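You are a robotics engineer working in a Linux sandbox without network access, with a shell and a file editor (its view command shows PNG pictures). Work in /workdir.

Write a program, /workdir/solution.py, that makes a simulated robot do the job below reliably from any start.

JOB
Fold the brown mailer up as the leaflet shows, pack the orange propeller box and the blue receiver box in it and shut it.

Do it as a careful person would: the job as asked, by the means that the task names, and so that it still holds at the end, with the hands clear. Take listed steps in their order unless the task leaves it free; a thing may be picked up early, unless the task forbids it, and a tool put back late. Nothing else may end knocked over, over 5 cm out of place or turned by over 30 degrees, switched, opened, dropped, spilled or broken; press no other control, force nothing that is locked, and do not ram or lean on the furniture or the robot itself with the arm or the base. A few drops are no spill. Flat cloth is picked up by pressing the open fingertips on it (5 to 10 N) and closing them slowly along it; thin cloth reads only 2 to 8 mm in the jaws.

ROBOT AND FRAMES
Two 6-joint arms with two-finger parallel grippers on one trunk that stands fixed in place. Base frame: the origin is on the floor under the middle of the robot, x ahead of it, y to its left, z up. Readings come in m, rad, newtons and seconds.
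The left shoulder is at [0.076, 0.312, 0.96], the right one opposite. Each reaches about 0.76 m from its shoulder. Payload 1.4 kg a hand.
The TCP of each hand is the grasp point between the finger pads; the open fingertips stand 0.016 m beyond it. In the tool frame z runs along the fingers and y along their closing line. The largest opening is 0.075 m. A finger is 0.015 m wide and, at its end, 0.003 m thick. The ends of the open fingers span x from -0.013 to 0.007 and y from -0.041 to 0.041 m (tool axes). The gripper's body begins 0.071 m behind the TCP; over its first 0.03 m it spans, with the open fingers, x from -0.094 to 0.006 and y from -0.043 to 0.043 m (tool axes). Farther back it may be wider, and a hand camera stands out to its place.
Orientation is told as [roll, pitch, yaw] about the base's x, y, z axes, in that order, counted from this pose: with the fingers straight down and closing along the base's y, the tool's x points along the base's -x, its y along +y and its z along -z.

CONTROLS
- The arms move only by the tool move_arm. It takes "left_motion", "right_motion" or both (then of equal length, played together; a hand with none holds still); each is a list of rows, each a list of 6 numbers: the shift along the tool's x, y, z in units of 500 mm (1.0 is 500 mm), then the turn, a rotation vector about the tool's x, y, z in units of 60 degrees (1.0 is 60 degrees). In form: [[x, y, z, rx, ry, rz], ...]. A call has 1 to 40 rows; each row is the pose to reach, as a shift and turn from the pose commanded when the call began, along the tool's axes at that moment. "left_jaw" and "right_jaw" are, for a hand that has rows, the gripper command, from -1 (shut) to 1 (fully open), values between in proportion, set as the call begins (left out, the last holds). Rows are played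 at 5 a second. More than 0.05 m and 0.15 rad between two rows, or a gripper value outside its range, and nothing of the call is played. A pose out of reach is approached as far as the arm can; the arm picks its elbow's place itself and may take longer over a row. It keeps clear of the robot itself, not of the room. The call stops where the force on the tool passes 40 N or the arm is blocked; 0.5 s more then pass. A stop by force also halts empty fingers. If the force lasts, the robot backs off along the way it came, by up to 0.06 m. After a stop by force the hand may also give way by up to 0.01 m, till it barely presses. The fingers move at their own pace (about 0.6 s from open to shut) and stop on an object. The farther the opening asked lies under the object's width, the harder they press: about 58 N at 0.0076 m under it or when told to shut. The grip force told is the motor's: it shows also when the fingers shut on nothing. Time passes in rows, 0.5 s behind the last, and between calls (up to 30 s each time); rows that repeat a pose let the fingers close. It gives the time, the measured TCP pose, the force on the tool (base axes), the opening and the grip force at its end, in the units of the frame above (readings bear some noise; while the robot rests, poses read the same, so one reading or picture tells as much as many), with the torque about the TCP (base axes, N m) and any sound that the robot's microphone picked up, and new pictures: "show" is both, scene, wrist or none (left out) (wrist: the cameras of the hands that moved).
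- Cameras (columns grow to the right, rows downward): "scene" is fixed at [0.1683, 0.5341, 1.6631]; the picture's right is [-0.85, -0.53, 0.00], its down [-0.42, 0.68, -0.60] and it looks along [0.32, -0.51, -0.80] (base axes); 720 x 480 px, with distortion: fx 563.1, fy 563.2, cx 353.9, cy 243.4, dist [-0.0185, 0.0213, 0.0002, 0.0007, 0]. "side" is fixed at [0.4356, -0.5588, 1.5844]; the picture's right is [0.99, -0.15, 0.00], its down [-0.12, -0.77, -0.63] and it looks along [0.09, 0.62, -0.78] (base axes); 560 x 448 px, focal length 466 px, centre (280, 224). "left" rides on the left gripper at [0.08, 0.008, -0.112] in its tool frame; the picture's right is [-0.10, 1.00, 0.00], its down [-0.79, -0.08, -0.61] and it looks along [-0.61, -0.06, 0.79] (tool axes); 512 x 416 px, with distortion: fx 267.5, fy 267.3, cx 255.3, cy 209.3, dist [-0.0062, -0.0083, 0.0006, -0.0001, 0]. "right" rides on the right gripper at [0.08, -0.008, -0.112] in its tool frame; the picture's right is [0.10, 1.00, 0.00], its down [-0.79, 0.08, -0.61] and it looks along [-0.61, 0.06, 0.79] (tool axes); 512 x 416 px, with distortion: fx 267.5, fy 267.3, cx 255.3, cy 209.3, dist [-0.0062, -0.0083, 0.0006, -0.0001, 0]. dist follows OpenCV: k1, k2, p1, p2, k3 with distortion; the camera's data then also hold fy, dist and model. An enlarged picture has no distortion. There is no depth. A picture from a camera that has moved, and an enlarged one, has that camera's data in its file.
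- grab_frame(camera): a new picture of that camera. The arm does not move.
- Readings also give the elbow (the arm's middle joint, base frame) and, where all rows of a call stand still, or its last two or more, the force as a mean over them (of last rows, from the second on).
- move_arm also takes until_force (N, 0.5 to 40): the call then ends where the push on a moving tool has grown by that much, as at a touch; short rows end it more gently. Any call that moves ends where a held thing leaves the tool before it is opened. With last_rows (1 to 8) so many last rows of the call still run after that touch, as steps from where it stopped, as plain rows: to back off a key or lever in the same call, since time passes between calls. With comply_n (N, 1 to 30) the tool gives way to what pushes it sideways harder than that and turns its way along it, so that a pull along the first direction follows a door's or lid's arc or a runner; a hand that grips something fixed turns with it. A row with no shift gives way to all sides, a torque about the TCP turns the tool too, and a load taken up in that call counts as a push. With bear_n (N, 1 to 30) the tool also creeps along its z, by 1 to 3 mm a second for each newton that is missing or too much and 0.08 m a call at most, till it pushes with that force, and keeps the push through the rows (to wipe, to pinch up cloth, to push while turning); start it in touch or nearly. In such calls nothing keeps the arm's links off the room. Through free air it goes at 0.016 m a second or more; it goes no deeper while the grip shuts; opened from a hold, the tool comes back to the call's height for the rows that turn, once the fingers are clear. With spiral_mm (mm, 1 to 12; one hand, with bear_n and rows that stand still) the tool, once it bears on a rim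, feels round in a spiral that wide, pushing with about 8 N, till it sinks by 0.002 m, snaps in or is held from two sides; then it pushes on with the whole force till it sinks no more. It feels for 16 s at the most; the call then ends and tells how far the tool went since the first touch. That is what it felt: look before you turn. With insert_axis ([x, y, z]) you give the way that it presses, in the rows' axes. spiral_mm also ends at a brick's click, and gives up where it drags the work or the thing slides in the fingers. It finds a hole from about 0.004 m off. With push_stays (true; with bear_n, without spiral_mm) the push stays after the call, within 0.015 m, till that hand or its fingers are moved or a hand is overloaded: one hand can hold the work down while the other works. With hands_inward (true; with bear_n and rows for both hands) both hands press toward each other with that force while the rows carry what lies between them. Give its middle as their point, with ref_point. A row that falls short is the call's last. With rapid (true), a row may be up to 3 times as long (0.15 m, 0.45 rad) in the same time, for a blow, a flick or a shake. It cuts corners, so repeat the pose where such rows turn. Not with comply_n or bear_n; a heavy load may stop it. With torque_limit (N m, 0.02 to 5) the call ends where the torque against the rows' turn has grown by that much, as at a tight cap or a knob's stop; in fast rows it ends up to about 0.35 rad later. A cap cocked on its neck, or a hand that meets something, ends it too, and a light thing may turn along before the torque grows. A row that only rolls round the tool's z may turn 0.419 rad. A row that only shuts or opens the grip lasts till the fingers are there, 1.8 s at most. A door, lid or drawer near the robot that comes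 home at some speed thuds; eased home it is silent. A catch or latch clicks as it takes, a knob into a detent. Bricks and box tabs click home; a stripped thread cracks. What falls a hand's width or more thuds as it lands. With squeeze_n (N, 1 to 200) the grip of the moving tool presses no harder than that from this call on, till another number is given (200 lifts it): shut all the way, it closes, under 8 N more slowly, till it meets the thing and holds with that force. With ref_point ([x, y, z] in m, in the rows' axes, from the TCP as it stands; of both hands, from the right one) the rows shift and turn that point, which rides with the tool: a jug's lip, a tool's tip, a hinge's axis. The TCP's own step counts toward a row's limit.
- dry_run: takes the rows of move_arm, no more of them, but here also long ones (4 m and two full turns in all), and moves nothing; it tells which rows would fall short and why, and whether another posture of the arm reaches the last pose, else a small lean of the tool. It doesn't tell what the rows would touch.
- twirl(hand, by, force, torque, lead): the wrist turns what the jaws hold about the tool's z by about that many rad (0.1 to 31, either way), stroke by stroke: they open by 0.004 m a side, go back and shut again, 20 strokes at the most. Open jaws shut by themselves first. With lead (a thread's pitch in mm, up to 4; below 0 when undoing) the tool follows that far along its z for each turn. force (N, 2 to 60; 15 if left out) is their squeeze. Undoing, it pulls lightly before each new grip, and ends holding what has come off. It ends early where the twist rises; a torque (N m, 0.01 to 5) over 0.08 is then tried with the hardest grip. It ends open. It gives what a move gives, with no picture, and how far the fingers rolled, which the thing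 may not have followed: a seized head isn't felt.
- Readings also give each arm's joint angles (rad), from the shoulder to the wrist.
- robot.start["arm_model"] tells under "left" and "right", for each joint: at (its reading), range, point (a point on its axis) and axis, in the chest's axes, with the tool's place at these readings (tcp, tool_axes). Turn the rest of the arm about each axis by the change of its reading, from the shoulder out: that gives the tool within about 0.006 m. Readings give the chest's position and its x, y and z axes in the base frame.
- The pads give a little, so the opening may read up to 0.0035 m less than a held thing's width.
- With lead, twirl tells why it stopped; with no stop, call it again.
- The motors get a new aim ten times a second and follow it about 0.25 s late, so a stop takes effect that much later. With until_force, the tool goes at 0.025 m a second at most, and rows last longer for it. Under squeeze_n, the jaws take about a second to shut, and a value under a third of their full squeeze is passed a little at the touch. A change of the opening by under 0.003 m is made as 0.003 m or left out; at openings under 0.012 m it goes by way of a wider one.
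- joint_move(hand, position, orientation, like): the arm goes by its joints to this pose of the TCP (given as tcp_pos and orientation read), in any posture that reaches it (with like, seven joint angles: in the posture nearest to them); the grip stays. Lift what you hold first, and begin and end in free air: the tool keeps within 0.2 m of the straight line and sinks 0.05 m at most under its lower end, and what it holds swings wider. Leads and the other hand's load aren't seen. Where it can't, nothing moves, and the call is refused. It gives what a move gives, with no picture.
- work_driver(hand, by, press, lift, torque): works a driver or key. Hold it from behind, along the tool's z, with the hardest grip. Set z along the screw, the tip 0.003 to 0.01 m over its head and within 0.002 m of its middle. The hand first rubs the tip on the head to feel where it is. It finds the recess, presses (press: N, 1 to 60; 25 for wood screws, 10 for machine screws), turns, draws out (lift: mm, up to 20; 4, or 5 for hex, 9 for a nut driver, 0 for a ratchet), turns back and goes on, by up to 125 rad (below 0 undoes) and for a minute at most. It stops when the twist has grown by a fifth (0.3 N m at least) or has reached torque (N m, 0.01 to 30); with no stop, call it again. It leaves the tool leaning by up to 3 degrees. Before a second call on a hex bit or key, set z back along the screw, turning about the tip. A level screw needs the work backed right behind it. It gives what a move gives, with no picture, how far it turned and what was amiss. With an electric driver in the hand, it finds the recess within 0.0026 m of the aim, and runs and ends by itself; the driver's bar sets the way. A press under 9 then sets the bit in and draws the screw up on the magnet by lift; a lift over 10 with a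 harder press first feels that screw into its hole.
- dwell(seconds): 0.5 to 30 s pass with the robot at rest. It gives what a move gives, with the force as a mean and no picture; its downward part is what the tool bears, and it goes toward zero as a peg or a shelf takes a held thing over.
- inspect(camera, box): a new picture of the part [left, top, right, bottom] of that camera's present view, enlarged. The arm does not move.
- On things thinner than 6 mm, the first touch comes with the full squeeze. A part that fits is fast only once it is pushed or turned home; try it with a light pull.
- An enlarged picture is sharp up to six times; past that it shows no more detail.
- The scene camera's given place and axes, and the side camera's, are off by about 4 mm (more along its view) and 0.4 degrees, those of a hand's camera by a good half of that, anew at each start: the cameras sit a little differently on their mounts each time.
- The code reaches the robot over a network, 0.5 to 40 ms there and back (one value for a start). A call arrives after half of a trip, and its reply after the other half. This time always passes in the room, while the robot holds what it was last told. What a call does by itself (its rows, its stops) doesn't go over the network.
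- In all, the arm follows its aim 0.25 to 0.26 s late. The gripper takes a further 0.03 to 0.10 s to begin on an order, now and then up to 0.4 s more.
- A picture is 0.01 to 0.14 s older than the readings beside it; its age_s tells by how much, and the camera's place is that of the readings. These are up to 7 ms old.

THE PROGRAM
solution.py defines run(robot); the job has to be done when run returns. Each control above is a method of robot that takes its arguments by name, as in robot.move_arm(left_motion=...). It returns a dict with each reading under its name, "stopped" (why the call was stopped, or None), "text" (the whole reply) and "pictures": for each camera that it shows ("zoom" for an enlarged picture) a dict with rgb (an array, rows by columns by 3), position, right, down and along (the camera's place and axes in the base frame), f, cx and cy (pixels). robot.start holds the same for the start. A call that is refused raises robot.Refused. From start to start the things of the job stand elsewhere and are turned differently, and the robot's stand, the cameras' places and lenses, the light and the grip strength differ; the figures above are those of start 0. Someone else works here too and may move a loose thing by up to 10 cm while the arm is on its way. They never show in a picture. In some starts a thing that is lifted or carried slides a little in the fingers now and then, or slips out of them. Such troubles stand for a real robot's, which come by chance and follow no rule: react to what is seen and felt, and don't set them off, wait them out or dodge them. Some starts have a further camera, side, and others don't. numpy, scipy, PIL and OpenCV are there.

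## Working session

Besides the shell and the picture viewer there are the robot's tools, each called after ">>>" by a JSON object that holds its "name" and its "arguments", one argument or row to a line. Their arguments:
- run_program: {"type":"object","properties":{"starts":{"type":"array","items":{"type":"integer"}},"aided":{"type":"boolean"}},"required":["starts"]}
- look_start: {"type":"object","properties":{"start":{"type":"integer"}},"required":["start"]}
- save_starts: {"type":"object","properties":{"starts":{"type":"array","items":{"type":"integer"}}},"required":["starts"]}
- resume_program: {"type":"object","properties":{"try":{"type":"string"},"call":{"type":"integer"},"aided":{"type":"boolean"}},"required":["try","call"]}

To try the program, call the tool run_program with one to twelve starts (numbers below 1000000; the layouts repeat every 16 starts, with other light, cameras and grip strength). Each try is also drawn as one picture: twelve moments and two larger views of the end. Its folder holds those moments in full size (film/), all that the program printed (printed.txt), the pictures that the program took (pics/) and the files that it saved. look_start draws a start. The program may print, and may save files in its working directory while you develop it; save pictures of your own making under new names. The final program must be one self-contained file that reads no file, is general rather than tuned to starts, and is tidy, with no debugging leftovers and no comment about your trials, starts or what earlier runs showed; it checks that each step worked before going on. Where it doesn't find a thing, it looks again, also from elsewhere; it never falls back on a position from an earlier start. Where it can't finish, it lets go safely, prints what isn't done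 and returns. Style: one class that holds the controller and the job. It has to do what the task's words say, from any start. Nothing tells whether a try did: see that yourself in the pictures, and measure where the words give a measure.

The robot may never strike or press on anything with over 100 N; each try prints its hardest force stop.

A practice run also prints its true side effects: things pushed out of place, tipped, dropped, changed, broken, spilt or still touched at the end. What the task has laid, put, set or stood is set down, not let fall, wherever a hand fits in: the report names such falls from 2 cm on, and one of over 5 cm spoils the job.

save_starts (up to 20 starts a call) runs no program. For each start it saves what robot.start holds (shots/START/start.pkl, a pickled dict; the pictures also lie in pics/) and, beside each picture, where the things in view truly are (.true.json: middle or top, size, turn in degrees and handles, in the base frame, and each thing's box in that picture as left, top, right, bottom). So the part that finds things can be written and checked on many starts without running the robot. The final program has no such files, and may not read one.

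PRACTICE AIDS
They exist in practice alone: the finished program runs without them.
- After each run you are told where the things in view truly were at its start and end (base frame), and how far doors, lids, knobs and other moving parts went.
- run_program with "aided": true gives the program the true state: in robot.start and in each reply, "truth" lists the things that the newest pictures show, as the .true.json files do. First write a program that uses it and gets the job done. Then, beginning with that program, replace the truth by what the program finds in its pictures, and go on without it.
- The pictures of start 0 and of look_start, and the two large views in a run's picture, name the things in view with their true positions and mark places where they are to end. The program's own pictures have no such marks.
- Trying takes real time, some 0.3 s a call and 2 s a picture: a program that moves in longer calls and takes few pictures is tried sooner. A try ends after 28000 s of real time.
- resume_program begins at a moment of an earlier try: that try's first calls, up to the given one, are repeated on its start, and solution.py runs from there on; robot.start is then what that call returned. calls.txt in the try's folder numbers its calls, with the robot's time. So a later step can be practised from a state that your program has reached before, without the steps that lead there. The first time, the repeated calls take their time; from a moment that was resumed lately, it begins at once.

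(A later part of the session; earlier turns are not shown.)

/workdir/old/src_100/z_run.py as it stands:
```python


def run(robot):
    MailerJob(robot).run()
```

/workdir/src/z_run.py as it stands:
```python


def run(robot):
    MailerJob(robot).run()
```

```bash
cd /workdir && ls && wc -l src/*.py && cat x3.py && cat mk.py
```

```text
bx.py
cal.pkl
cal1.py
cal2.py
cal3.py
calc.py
cast.pkl
dev.py
ed.py
ev.py
ev_new.pkl
ev_new.txt
evs.py
final_092.py
final_099.py
final_100.py
fit.py
geo.py
lg.sh
lib0.py
lib1.py
lint.py
mk.py
o0.txt
o1.txt
off.py
old
p.sh
packrows.pkl
packset.pkl
pics
pics.py
rp.py
runs
sh.py
shots
sm.sh
solution.py
src
start0
t.py
t1.py
t10.py
t11.py
t12.py
t13.py
t14.py
t15.py
t16.py
t17.py
t18.py
t19.py
t2.py
t3.py
t5.py
t6.py
t7.py
t8.py
t9.py
util.py
v
ver.py
vp.py
vt.py
vt1.py
vt2.py
vt3.py
vt4.py
vt5.py
x.py
x1.py
x2.py
x3.py
x4.py
   90 src/a_head.py
  239 src/b_card.py
  269 src/c_motion.py
  243 src/d_vision.py
  342 src/f_steps.py
  138 src/g_pack.py
  142 src/h_shut.py
  218 src/y_job.py
    4 src/z_run.py
 1685 total
def run(robot):
    class D(Dev):
        LEN=70; SETTLE=4
        def play(s,paths,jaws=None,**o):
            Dev.play(s,paths,jaws,**o)
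            if 'bear_n' in o:
                for h in paths:
                    T=paths[h][0]; print('   lean %.0f cam %.0f z %.1f e %s F %s'%(np.degrees(np.arccos(-T[2,2])),heading(T[:,0]),s.tip(h)[2,3],_i((s.tip(h)-s.aim[h])[:3,3]),_i(s.reply[h+'_force'])))
    j=begin(robot,D); j.VERB=0; j.QUIET=1; j.work_through(j.prepare); j.check('prepare')
    K={'orange':'orange propeller box','blue':'blue receiver box'}
    j.SETTLE=(4,14)[int(robot.start['pictures']['scene']['rgb'][0,0,0])%1]
    for name in ('orange','blue'):
        for k in range(2):
            j.locate(name); a=dict(j.robot.truth[K[name]]); j.SETTLE=SET
            j.draw_nearer(name); j.locate(name); b=j.robot.truth[K[name]]
            print(name,_i(np.array(a['centre'][:2])*1000),'moved',_i((np.array(b['centre'])-a['centre'])*1000),'turn',b['yaw']-a['yaw'],'tilt',b['tilt'])
SET=14
import sys,glob,base64,zlib,pickle,os,re
a=sys.argv[1:]
s=''.join(open(f).read() for f in sorted(glob.glob('src/*.py')) if a and not f.endswith('z_run.py') or not a)
if a:
    ck={}
    for run,name in zip(a[1::2],a[2::2]):
        for d in sorted(glob.glob(f'runs/{run}*')):
            if os.path.exists(f'{d}/ck_{name}.pkl'):
                b=open(f'{d}/ck_{name}.pkl','rb').read(); o=pickle.loads(b)
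                t=[float(l.split()[1]) for l in open(f'{d}/calls.txt') if l.split()[0]==str(o['_n'])]
                ck[t[0] if t else o['_reply']['time_s']]=base64.b64encode(zlib.compress(b)).decode(); print('try',os.path.basename(d),'call',o['_n'],t)
    s+='\n'+f'CK={ck!r}\n'+open('dev.py').read()+open(a[0]).read()
else:
    s=re.sub(r'(?m)^ *(self\.say\(|self\.note\(|P=\[).*\n','',s)
open('solution.py','w').write(s); compile(s,'s','exec')
```

```bash
cd /workdir && cat src/g_pack.py
```

```text
    # ---------------------------------------------------------------- the two boxes

    def carrying(self, hand, grip, start, goal):
        """The way of a hand that carries a box low over the table to above the goal. Into the mailer it goes from one end,
        having turned well clear of it."""
        stops = [shift(z=24) @ start, shift(z=24) @ goal]
        if np.hypot(*(inv(self.mailer) @ goal)[:2, 3]) < 50:
            side = np.sign((inv(self.mailer) @ start)[0, 3])
            stops[1:] = [shift(*self.mailer[:3, :3] @ [side * x, y, z]) @ goal
                         for x, y, z in ((245, -35, 24), (180, -12, 24), (155, -8, 72), (0, 0, 72))]
        return [stops[0] @ grip, *self.swing(hand, *[stop @ grip for stop in stops])]

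    def choose_carry(self, name, goal, cameras, leans):
        """The hand, its grip in the box's frame, and the box's pose, for the easiest carry to the goal."""
        obstacles, choices = self.obstacles([]), []
        for hand, camera, lean, start in product(SIDE, cameras, leans, (self.box[name], self.box[name] @ turn('z', 180))):
            grip = hand_pose([0, 0, 6], camera, lean)
            slack = self.reachable(hand, [start @ grip, shift(z=45) @ start @ grip, goal @ grip, shift(z=70) @ goal @ grip])
            if slack > 0.03 and self.gap(hand, shift(z=25) @ start @ grip, 75, obstacles) > -5:
                way = self.carrying(hand, grip, start, goal)
                gap = min(*[self.apart(self.balls(hand, pose, 50), obstacles) for pose in way[:-1:2]],
                          *[self.clutter_gap(self.balls(hand, pose @ grip, 75)) for pose in (start, goal)])
                ease = min(slack, 0.15) - 0.02 * leans.index(lean) - len(way) / 800 + min(gap, 5) / 150
                if self.reachable(hand, way[::2]) > 0:
                    choices.append((ease + 1e-4 * SIDE[hand] * start[1, 3], hand, grip, start))
        return max(choices, key=lambda choice: choice[0])[1:] if choices else None

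    def down_onto(self, hand, pose, width):
        """The way of the open fingers down over a box. Where they leave it little room, one fingertip goes down first, well
        beside the box, and comes up against it before the other follows."""
        def hooking(side):
            stops = [pose @ shift(y=side * (width / 2 + out)) @ turn('x', side * swing) @ shift(y=-side * 37.5)
                     for out, swing in ((12, 18), (-2, 18), (-2, 0))]
            return [shift(z=32) @ stops[0], *stops]

        def ease(way):
            return min(0.1, self.reachable(hand, way)) + min(10, self.gap(hand, way[0], 75, self.obstacles([]))) / 200

        return max(hooking(1), hooking(-1), key=ease) if width > 55 else [shift(z=32) @ pose, pose]

    def grasp(self, hand, way):
        """Lower the open fingers along a way and shut them, unless they have come down on something. Tells which."""
        self.move(hand, *way, pace=7, rest=2)
        free = self.tip(hand)[2, 3] < self.aim[hand][2, 3] + 5
        if free:
            self.move(hand, jaw=0, rest=6, squeeze_n=30)
        return free

    def release(self, hand, width):
        self.move(hand, shift(z=1) @ self.tip(hand), jaw=min(75, width), rest=3, squeeze_n=200)
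        self.rise(hand, 80 - self.aim[hand][2, 3])

    def carry(self, name, hand, grip, start, goal, nudge):
        """Carry a grasped box, set it down at the goal and nudge it along its Y; or take it back if it does not go down
        there. Tells whether it has arrived."""
        def held():
            return np.abs(self.opening(hand) - BOXES[name] + 1).min() < 4

        way, arrived = self.carrying(hand, grip, start, goal), False
        self.say('gripped '+name,hand[0],(),(apply(inv(self.mailer),start[:3,3]),130))
        if held():
            with suppress(InterruptedError):
                self.move(hand, *way, pace=25, rest=3)
                self.say('over '+name,hand[0],(),((0,0,50),130))
                if held():
                    self.move(hand, shift(z=-1) @ goal @ grip, pace=8, rest=2)
                    arrived = self.tip(hand)[2, 3] < 30
                if arrived and nudge:
                    self.move(hand, goal @ shift(y=nudge) @ grip, pace=4, rest=2)
            self.say('down '+name,hand[0],(),((0,0,50),130))
        if held() and not arrived:
            nearest = cdist([self.tip(hand)[:3, 3]], [pose[:3, 3] for pose in way]).argmin()
            self.move(hand, *way[nearest::-1], start @ grip, pace=15, rest=2)
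        return arrived

    def push_back(self, hand):
        """Make room in front of the orange box: spread the fingers between it and the front wall, then push it home."""
        def pose(y, z):
            return shift(*apply(self.mailer, [0, y, z]) - self.aim[hand][:3, 3]) @ self.aim[hand]

        self.move(hand, pose(-22, 60), jaw=0)
        self.move(hand, pose(-22, 8), pose(-13, 8), pace=7, rest=2)
        self.move(hand, jaw=36, rest=3)
        self.say('spread orange',hand[0],['front'],((0,0,50),130))
        self.move(hand, pose(-7, 8), pace=3, rest=2)
        self.say('pushed orange',hand[0],['front'],((0,0,50),130))
        self.move(hand, pose(-10, 10), pose(-10, 80), jaw=12)

    def approach(self, name, hand, grip, start):
        """Bring the open hand over a box and measure it again. Returns its pose, or None if it is not where it had been."""
        self.park(OTHER[hand])
        self.travel({hand: shift(z=38) @ start @ grip}, {hand: 75})
        found = self.find_box(name, [self.see(hand)])
        off = inv(start) @ self.box[name]
        swing = wrap(heading(off[:, 0]), 180)
        if found > 0.08 and np.hypot(*off[:2, 3]) < 20 and abs(swing) < 12:
            return start @ shift(*off[:2, 3]) @ turn('z', swing)
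        return None

    def draw_nearer(self, name):
        """Draw a box a little way toward the side of the mailer, where it is easier to take: between the fingers, though they
        be askew to it, or where they have no room, under a fingertip."""
        def feasible(pose):
            poses = [pose, shift(z=45) @ pose, shift(*way) @ pose]
            return self.reachable(hand, poses) > 0.1 and min(self.gap(hand, shift(z=25) @ end, 75, card) for end in poses) > 0 \
                and self.clutter_gap(self.balls(hand, pose, 75)) > 0

        top, card = self.box[name][:3, 3] + [0, 0, BOXES[name][2]], self.obstacles([])
        hand = 'left' if top[1] > self.mailer[1, 3] else 'right'
        way = [np.clip(top[0], 380, 500), self.bench[1, 3] + 250 * SIDE[hand], top[2]] - top
        way *= 90 / max(90, np.linalg.norm(way))
        for skew, lean, end in product((0, 12, -12, 22, -22, 30, -30), (15, 28, 38), (0, 180)):
            grip, start = hand_pose([BOXES[name][0] / 8, 0, 7], skew, lean), self.box[name] @ turn('z', end)
            if feasible(start @ grip):
                start = self.approach(name, hand, grip, start)
                if start is not None and self.grasp(hand, [start @ grip]):
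                    self.move(hand, shift(*way) @ start @ grip, pace=12, rest=2)
                return self.release(hand, 75)
        self.park(OTHER[hand])
        self.slide({hand: np.linspace(top, top + way, 20)})

    def fetch(self, name, goal, cameras, leans, nudge=0):
        """Bring a box to the goal. Returns the hand that carried it, or None if it has not arrived."""
        choice = self.choose_carry(name, goal, cameras, leans)
        if not choice:
            return self.draw_nearer(name)
        hand, grip, start = choice
        start = self.approach(name, hand, grip, start)
        if start is None:
            return None
        width = abs(grip[:2, 1]) @ BOXES[name][:2]
        blocked = not self.grasp(hand, self.down_onto(hand, start @ grip, width))
        arrived = not blocked and self.carry(name, hand, grip, start, goal, nudge)
        self.release(hand, max(width, self.opening(hand)) + 8)
        if blocked:
            self.draw_nearer(name)
        return hand if arrived else None
```

```bash
cd /workdir && cat src/y_job.py && cat src/a_head.py
```

```text
    # ---------------------------------------------------------------- the job

    @staticmethod
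    def until(done, trouble, tries=3):
        """Count the tries of a step until its check holds."""
        for attempt in range(tries):
            if done():
                return
            yield attempt
        if not done():
            raise RuntimeError(trouble)

    def prepare(self):
        """Calibrate, and choose the blank's places: crosswise for front and back wall, then with the lid to the far side."""
        for _ in range(3):
            self.find_blank()
            if self.calibrate():
                break
        else:
            raise RuntimeError('the cameras and the arms do not agree')
        middle = np.clip(self.mat[:, 1].mean(), -90, 55)
        lid_side = np.sign(middle + 15 * self.mailer[0, 0])
        place = shift(np.clip(self.mat[0, 0] + 130, 350, 415), lid_side * max(lid_side * middle - 76, -38))
        self.crosswise = place @ turn('z', 90 - 90 * lid_side)
        self.bench = shift(max(405, self.mat[0, 0] + 55), middle) @ turn('z', -90)
        self.shutting = shift(400, np.clip(middle, -75, -30)) @ turn('z', -93)

    def clear_way(self):
        """Move the boxes aside where they lie within the flat blank's reach."""
        def clearance(name, pose):
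            return card.query(apply(pose, BOX_SHEETS[name].points[BOX_SHEETS[name].rows[0]])[:, :2])[0].min()

        def out_of_the_way(name):
            self.locate(name)
            return clearance(name, self.box[name]) > 18

        def merit(spot):
            beside = min(130, np.linalg.norm(spot - self.box[other]))
            outlying = max(0, spot[0, 3] - 520) + max(0, abs(spot[1, 3] - self.mat[:, 1].mean()) - 295)
            across = (spot - self.bench)[1, 3] * (self.box[name] - self.bench)[1, 3] < 0
            way = np.linalg.norm(spot - self.box[name])
            return min(42, clearance(name, spot)) + beside / 2 - outlying / 6 - way / 40 - 100 * across

        places = [*self.places_toward(self.crosswise, [0, 48, 0], 0.999, 12), self.bench]
        card = KDTree(np.vstack([apply(place, points) for place in places for points in (BLANK.points, [[0, 290, 0]])])[:, :2])
        spots = [shift(x, y) for x in np.arange(max(310, self.mat[0, 0] + 45), min(590, self.mat[1, 0] - 40), 15)
                 for y in np.arange(self.mat[0, 1], self.mat[1, 1], 12)]
        self.locate('blue')
        for name, other in zip(BOXES, reversed(BOXES)):
            for _ in self.until(lambda: out_of_the_way(name), f'the {name} box is in the way', 5):
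                self.fetch(name, max(spots, key=merit), range(0, 360, 90 if name == 'blue' else 180), (15, 5, 28, 38))
        self.watch(*SIDE)

    def lift_edge(self, panel, attempt=0):
        """Loosen a flap until a fingertip can get behind its edge; with each attempt that takes more."""
        hand = self.hand_at(panel)
        *manner, out = {'front': (25, 57.2, 15, 24, 90), 'tuck': (0, 52.8, 15, 24, 190)}.get(panel, (-15, 56.1, 20, 30, 130))
        for _ in range(4):
            if self.outline()[list(FLAT).index(panel)][:, 2].max() > 7 + 4 * attempt:
                return
            self.loosen(panel, *manner)
            self.watch(hand, out=out)

    def raise_front(self):
        for attempt in self.until(lambda: self.fold['front'] > 70, 'the front wall is not up', 4):
            if not attempt or not self.placed(self.crosswise, 2.5):
                self.slide_blank(self.crosswise)
            self.lift_edge('front', attempt)
            self.fold_front()
            self.watch(*SIDE)

    def raise_back(self):
        for attempt in self.until(lambda: self.fold['back'] > 68, 'the back wall is not up', 4):
            self.steer(self.crosswise, 2)
            self.watch(self.hand_at('back'), out=190)
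            self.lift_edge('tuck', attempt)
            self.fold_back()
            self.watch(*SIDE, out=100, height=50)

    def fold_ears(self):
        self.steer(self.bench)
        for hand in SIDE:
            self.lift_edge(hand + ' inner')
        for hand in SIDE:
            for wall in ('back', 'front'):
                for _ in self.until(lambda: self.fold[f'{hand} {wall} ear'] > 72, f'the {hand} {wall} ear is not in'):
                    self.hold_floor(OTHER[hand], -20)
                    self.fold_ear(hand, wall)
                    self.watch(hand)

    def raise_sides(self):
        self.steer(self.bench, 3)
        for hand in ('right', 'left'):
            for attempt in self.until(lambda: min(self.fold[hand + ' top'], self.fold[hand + ' outer']) > 22,
                                      f'the {hand} side wall is not up'):
                self.hold_floor(OTHER[hand])
                self.lift_edge(hand + ' inner', attempt)
                self.raise_side(hand)
                self.watch(hand, out=100)

    def roll_sides(self):
        self.steer(self.bench, 3.5)
        for hand in SIDE:
            for _ in self.until(lambda: self.fold[hand + ' top'] + self.fold[hand + ' inner'] > 165,
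                                f'the {hand} wall is not locked', 4):
                self.hold_floor(OTHER[hand])
                for wall in ('front', 'back'):
                    if self.fold[wall] < 83:
                        self.square_wall(hand, wall)
                        self.watch(hand, out=100)
                self.roll_side(hand)
                self.watch(hand, out=100)
        for panel in set(self.doubt) - {'lid', 'tuck', 'left wing', 'right wing'}:
            self.fold[panel] = self.otherwise[panel] = 90.0
            del self.doubt[panel]

    def packed(self, name):
        """Whether a camera sees a good part of the box's top within the mailer's walls."""
        views = self.paint(self.watch(*SIDE), name, on_card=True)
        inside = apply(self.mailer, np.mgrid[-78:79:2, -48:49:2, 18:19].reshape(3, -1).T)
        self.note('packed', name, [4 * np.sum(sample(view.colour * view.free, project(view, inside)) > 0.5) / BOXES[name][:2].prod() for view in views])
        areas = [4 * np.sum(sample(view.colour * view.free, project(view, inside)) > 0.5) for view in views]
        return max(areas) > 0.2 * BOXES[name][:2].prod()

    def pack(self):
        for name, y, *manner in (('orange', 6, (0, 180), (15, 5, 28, 36)), ('blue', -20, (-90,), (21, 15, 26), 18)):
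            for _ in self.until(lambda: self.packed(name), f'the {name} box is not packed', 6):
                self.steer(self.bench, 3)
                self.locate(name)
                hand = self.fetch(name, self.mailer @ shift(0, y, CARD), *manner)
                if hand and name == 'orange':
                    self.push_back(hand)

    def fold_wings(self):
        for hand in ('right', 'left'):
            for _ in self.until(lambda: self.fold[hand + ' wing'] > 82, f'the {hand} wing is not in'):
                self.steer(self.shutting, 1 if hand == 'right' else 2.5)
                self.stand_by(hand, out=90, height=60)
                self.hold_lid(OTHER[hand])
                self.fold_wing(hand)
                self.free_lid(OTHER[hand])
                self.watch(*SIDE, out=90, height=60)

    def fold_tuck(self):
        for _ in self.until(lambda: self.fold['tuck'] > 48, 'the tuck flap is not folded'):
            self.steer(self.shutting, 2.5)
            self.stand_by('left', out=90, height=60)
            self.hold_lid('right')
            self.bend_tuck('right')
            self.free_lid('right')
            self.watch(*SIDE, out=90, height=60)

    def shut(self):
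        for _ in self.until(lambda: self.fold['lid'] > 68, 'the tuck flap is not in'):
            self.steer(self.shutting, 1.3)
            self.stand_by('right', out=130, height=60)
            self.hold('left', self.beside('left', [74, -48, 57], 14, 47), 11)
            self.bow_tuck('right')
            if self.fold['tuck'] > 82 and 20 < self.fingertip_on('right', 'tuck') < 54:
                self.wedge_tuck('right')
            self.draw_back('left')
            self.stand_by('left', out=130, height=60)
            self.sight_lid('right', self.fold['lid'], self.fold['tuck'] + 10, 9)
            for lid in (48, 71):
                if self.fold['tuck'] > 102:
                    self.swing_lid('right', lid)
            if self.fold['lid'] > 62:
                self.lay_lid('right')
            else:
                self.let_go()
                self.expect('lid', 0.6 * self.fold['lid'], 12)
                self.expect('tuck', 62, 12)
            self.watch(*SIDE)
        for _ in range(3):
            self.press_lid('right')
            self.watch(*SIDE)
            if self.fold['lid'] > 87:
                return
        raise RuntimeError('the lid does not stay shut')

    def recover(self):
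        """Find the mailer anew, whatever has become of it."""
        self.doubt = {panel: 20.0 for panel in list(FLAT)[1:] if self.fold[panel] != 90}
        for _ in self.vantages():
            with suppress(InterruptedError):
                self.look(*SIDE, stray=20)
                return self.watch(*SIDE, out=120, height=50)
        raise RuntimeError('the mailer is not to be seen')

    def work_through(self, stage):
        for attempt in range(4):
            try:
                if attempt:
                    self.let_go()
                if attempt and stage != self.prepare:
                    self.recover()
                return stage()
            except (InterruptedError, self.robot.Refused) as cause:
                self.note('interrupted', cause)
                trouble = cause
        raise RuntimeError(trouble)

    def run(self):
        stages = {self.prepare: 'finding the mailer', self.clear_way: 'making room', self.raise_front: 'the front wall',
                  self.raise_back: 'the back wall', self.fold_ears: 'the ears', self.raise_sides: 'the outer side walls',
                  self.roll_sides: 'the inner side walls', self.pack: 'packing', self.fold_wings: 'the wings',
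                  self.fold_tuck: 'the tuck flap', self.shut: 'shutting the lid'}
        try:
            for stage in list(stages):
                self.work_through(stage)
                del stages[stage]
        except RuntimeError as trouble:
            print(f'Stopped, as {trouble}. Not done: {", ".join(stages.values())}.')
            with suppress(InterruptedError, self.robot.Refused):
                self.let_go()
        with suppress(InterruptedError, self.robot.Refused):
            self.park(*SIDE)
"""Fold the mailer, pack the two boxes and shut it.

Lengths are in mm and angles in degrees, except joint angles (rad). Poses are 4x4 matrices. The world frame is the
robot's base frame lifted to the table top. The mailer frame lies under the middle of the mailer's floor, with X along
its long side and Y toward the lid. A hand's pose is that of the point between its fingertips.
"""
import re
from contextlib import suppress
from itertools import product
from types import SimpleNamespace

import cv2
import numpy as np
from scipy.optimize import least_squares
from scipy.spatial import KDTree
from scipy.spatial.distance import cdist
from scipy.spatial.transform import Rotation

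SIDE = {'left': 1, 'right': -1}
OTHER = {'left': 'right', 'right': 'left'}
TABLE_HEIGHT = 740.0
CARD = 1.5
MAT_SIZE = np.array([412, 672])
JOINT_RANGE = np.array([[-2.58, 3.02], [-1.54, 2.06], [0.035, 3.05], [-1.536, 1.536], [0.035, 3.107], [-2.06, 2.06]])
PLAN = np.stack(np.meshgrid(np.arange(130, 830, 4), np.arange(-600, 600, 4), indexing='ij'), -1)
SHELF = 172, 155
FINGER_BALLS = np.array([[-2, 2, -7, 8], [-10, 4, -26, 17], [-22, 6, -50, 26], [-55, 8, -72, 26], [-14, 10, -72, 22]])
FINGER_HULL = np.array([[x, y, z] for z, back, thick in ((2, -10, 5), (-30, -34, 12), (-72, -95, 27))
                        for x in (back, 8) for y in (-2, thick)])
FINGER_APEX = np.array([5.0, 38.8, 0])
BODY_BALLS = np.array([[-80, 24, -96, 26], [-14, 24, -94, 24], [-48, 0, -135, 34], [-48, 0, -185, 36], [40, 0, -129, 14],
                       [82, 6, -130, 22]])


def shift(x=0.0, y=0.0, z=0.0):
    pose = np.eye(4)
    pose[:3, 3] = x, y, z
    return pose


def turn(axis, degrees):
    """Rotation about the axis 'x', 'y' or 'z'."""
    i, j = {'x': (1, 2), 'y': (2, 0), 'z': (0, 1)}[axis]
    pose = np.eye(4)
    pose[i, i] = pose[j, j] = cos(degrees)
    pose[j, i] = sin(degrees)
    pose[i, j] = -pose[j, i]
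    return pose


def twist(six):
    """Pose from a shift and a rotation vector in rad."""
    pose = shift(*six[:3])
    pose[:3, :3] = cv2.Rodrigues(np.array(six[3:], float))[0]
    return pose


def untwist(pose):
    return np.r_[pose[:3, 3], Rotation.from_matrix(pose[:3, :3]).as_rotvec()]


def sin(degrees):
    return np.sin(np.radians(degrees))


def cos(degrees):
    return np.cos(np.radians(degrees))


def wrap(degrees, period=360):
    return (degrees + period / 2) % period - period / 2


def heading(vector):
    return np.degrees(np.arctan2(vector[1], vector[0]))


def apply(pose, points):
    return np.asarray(points, float) @ pose[:3, :3].T + pose[:3, 3]


def hand_pose(point, camera, lean=0.0, tilt=0.0):
    """Fingers down at a point, the camera on the side with that heading. The wrist leans toward the camera's side by
    `lean`; `tilt` swings the fingers along their closing line, toward the heading camera + 90."""
    return shift(*point) @ turn('z', camera) @ turn('x', tilt) @ turn('y', lean) @ turn('x', 180)


inv = np.linalg.inv
```

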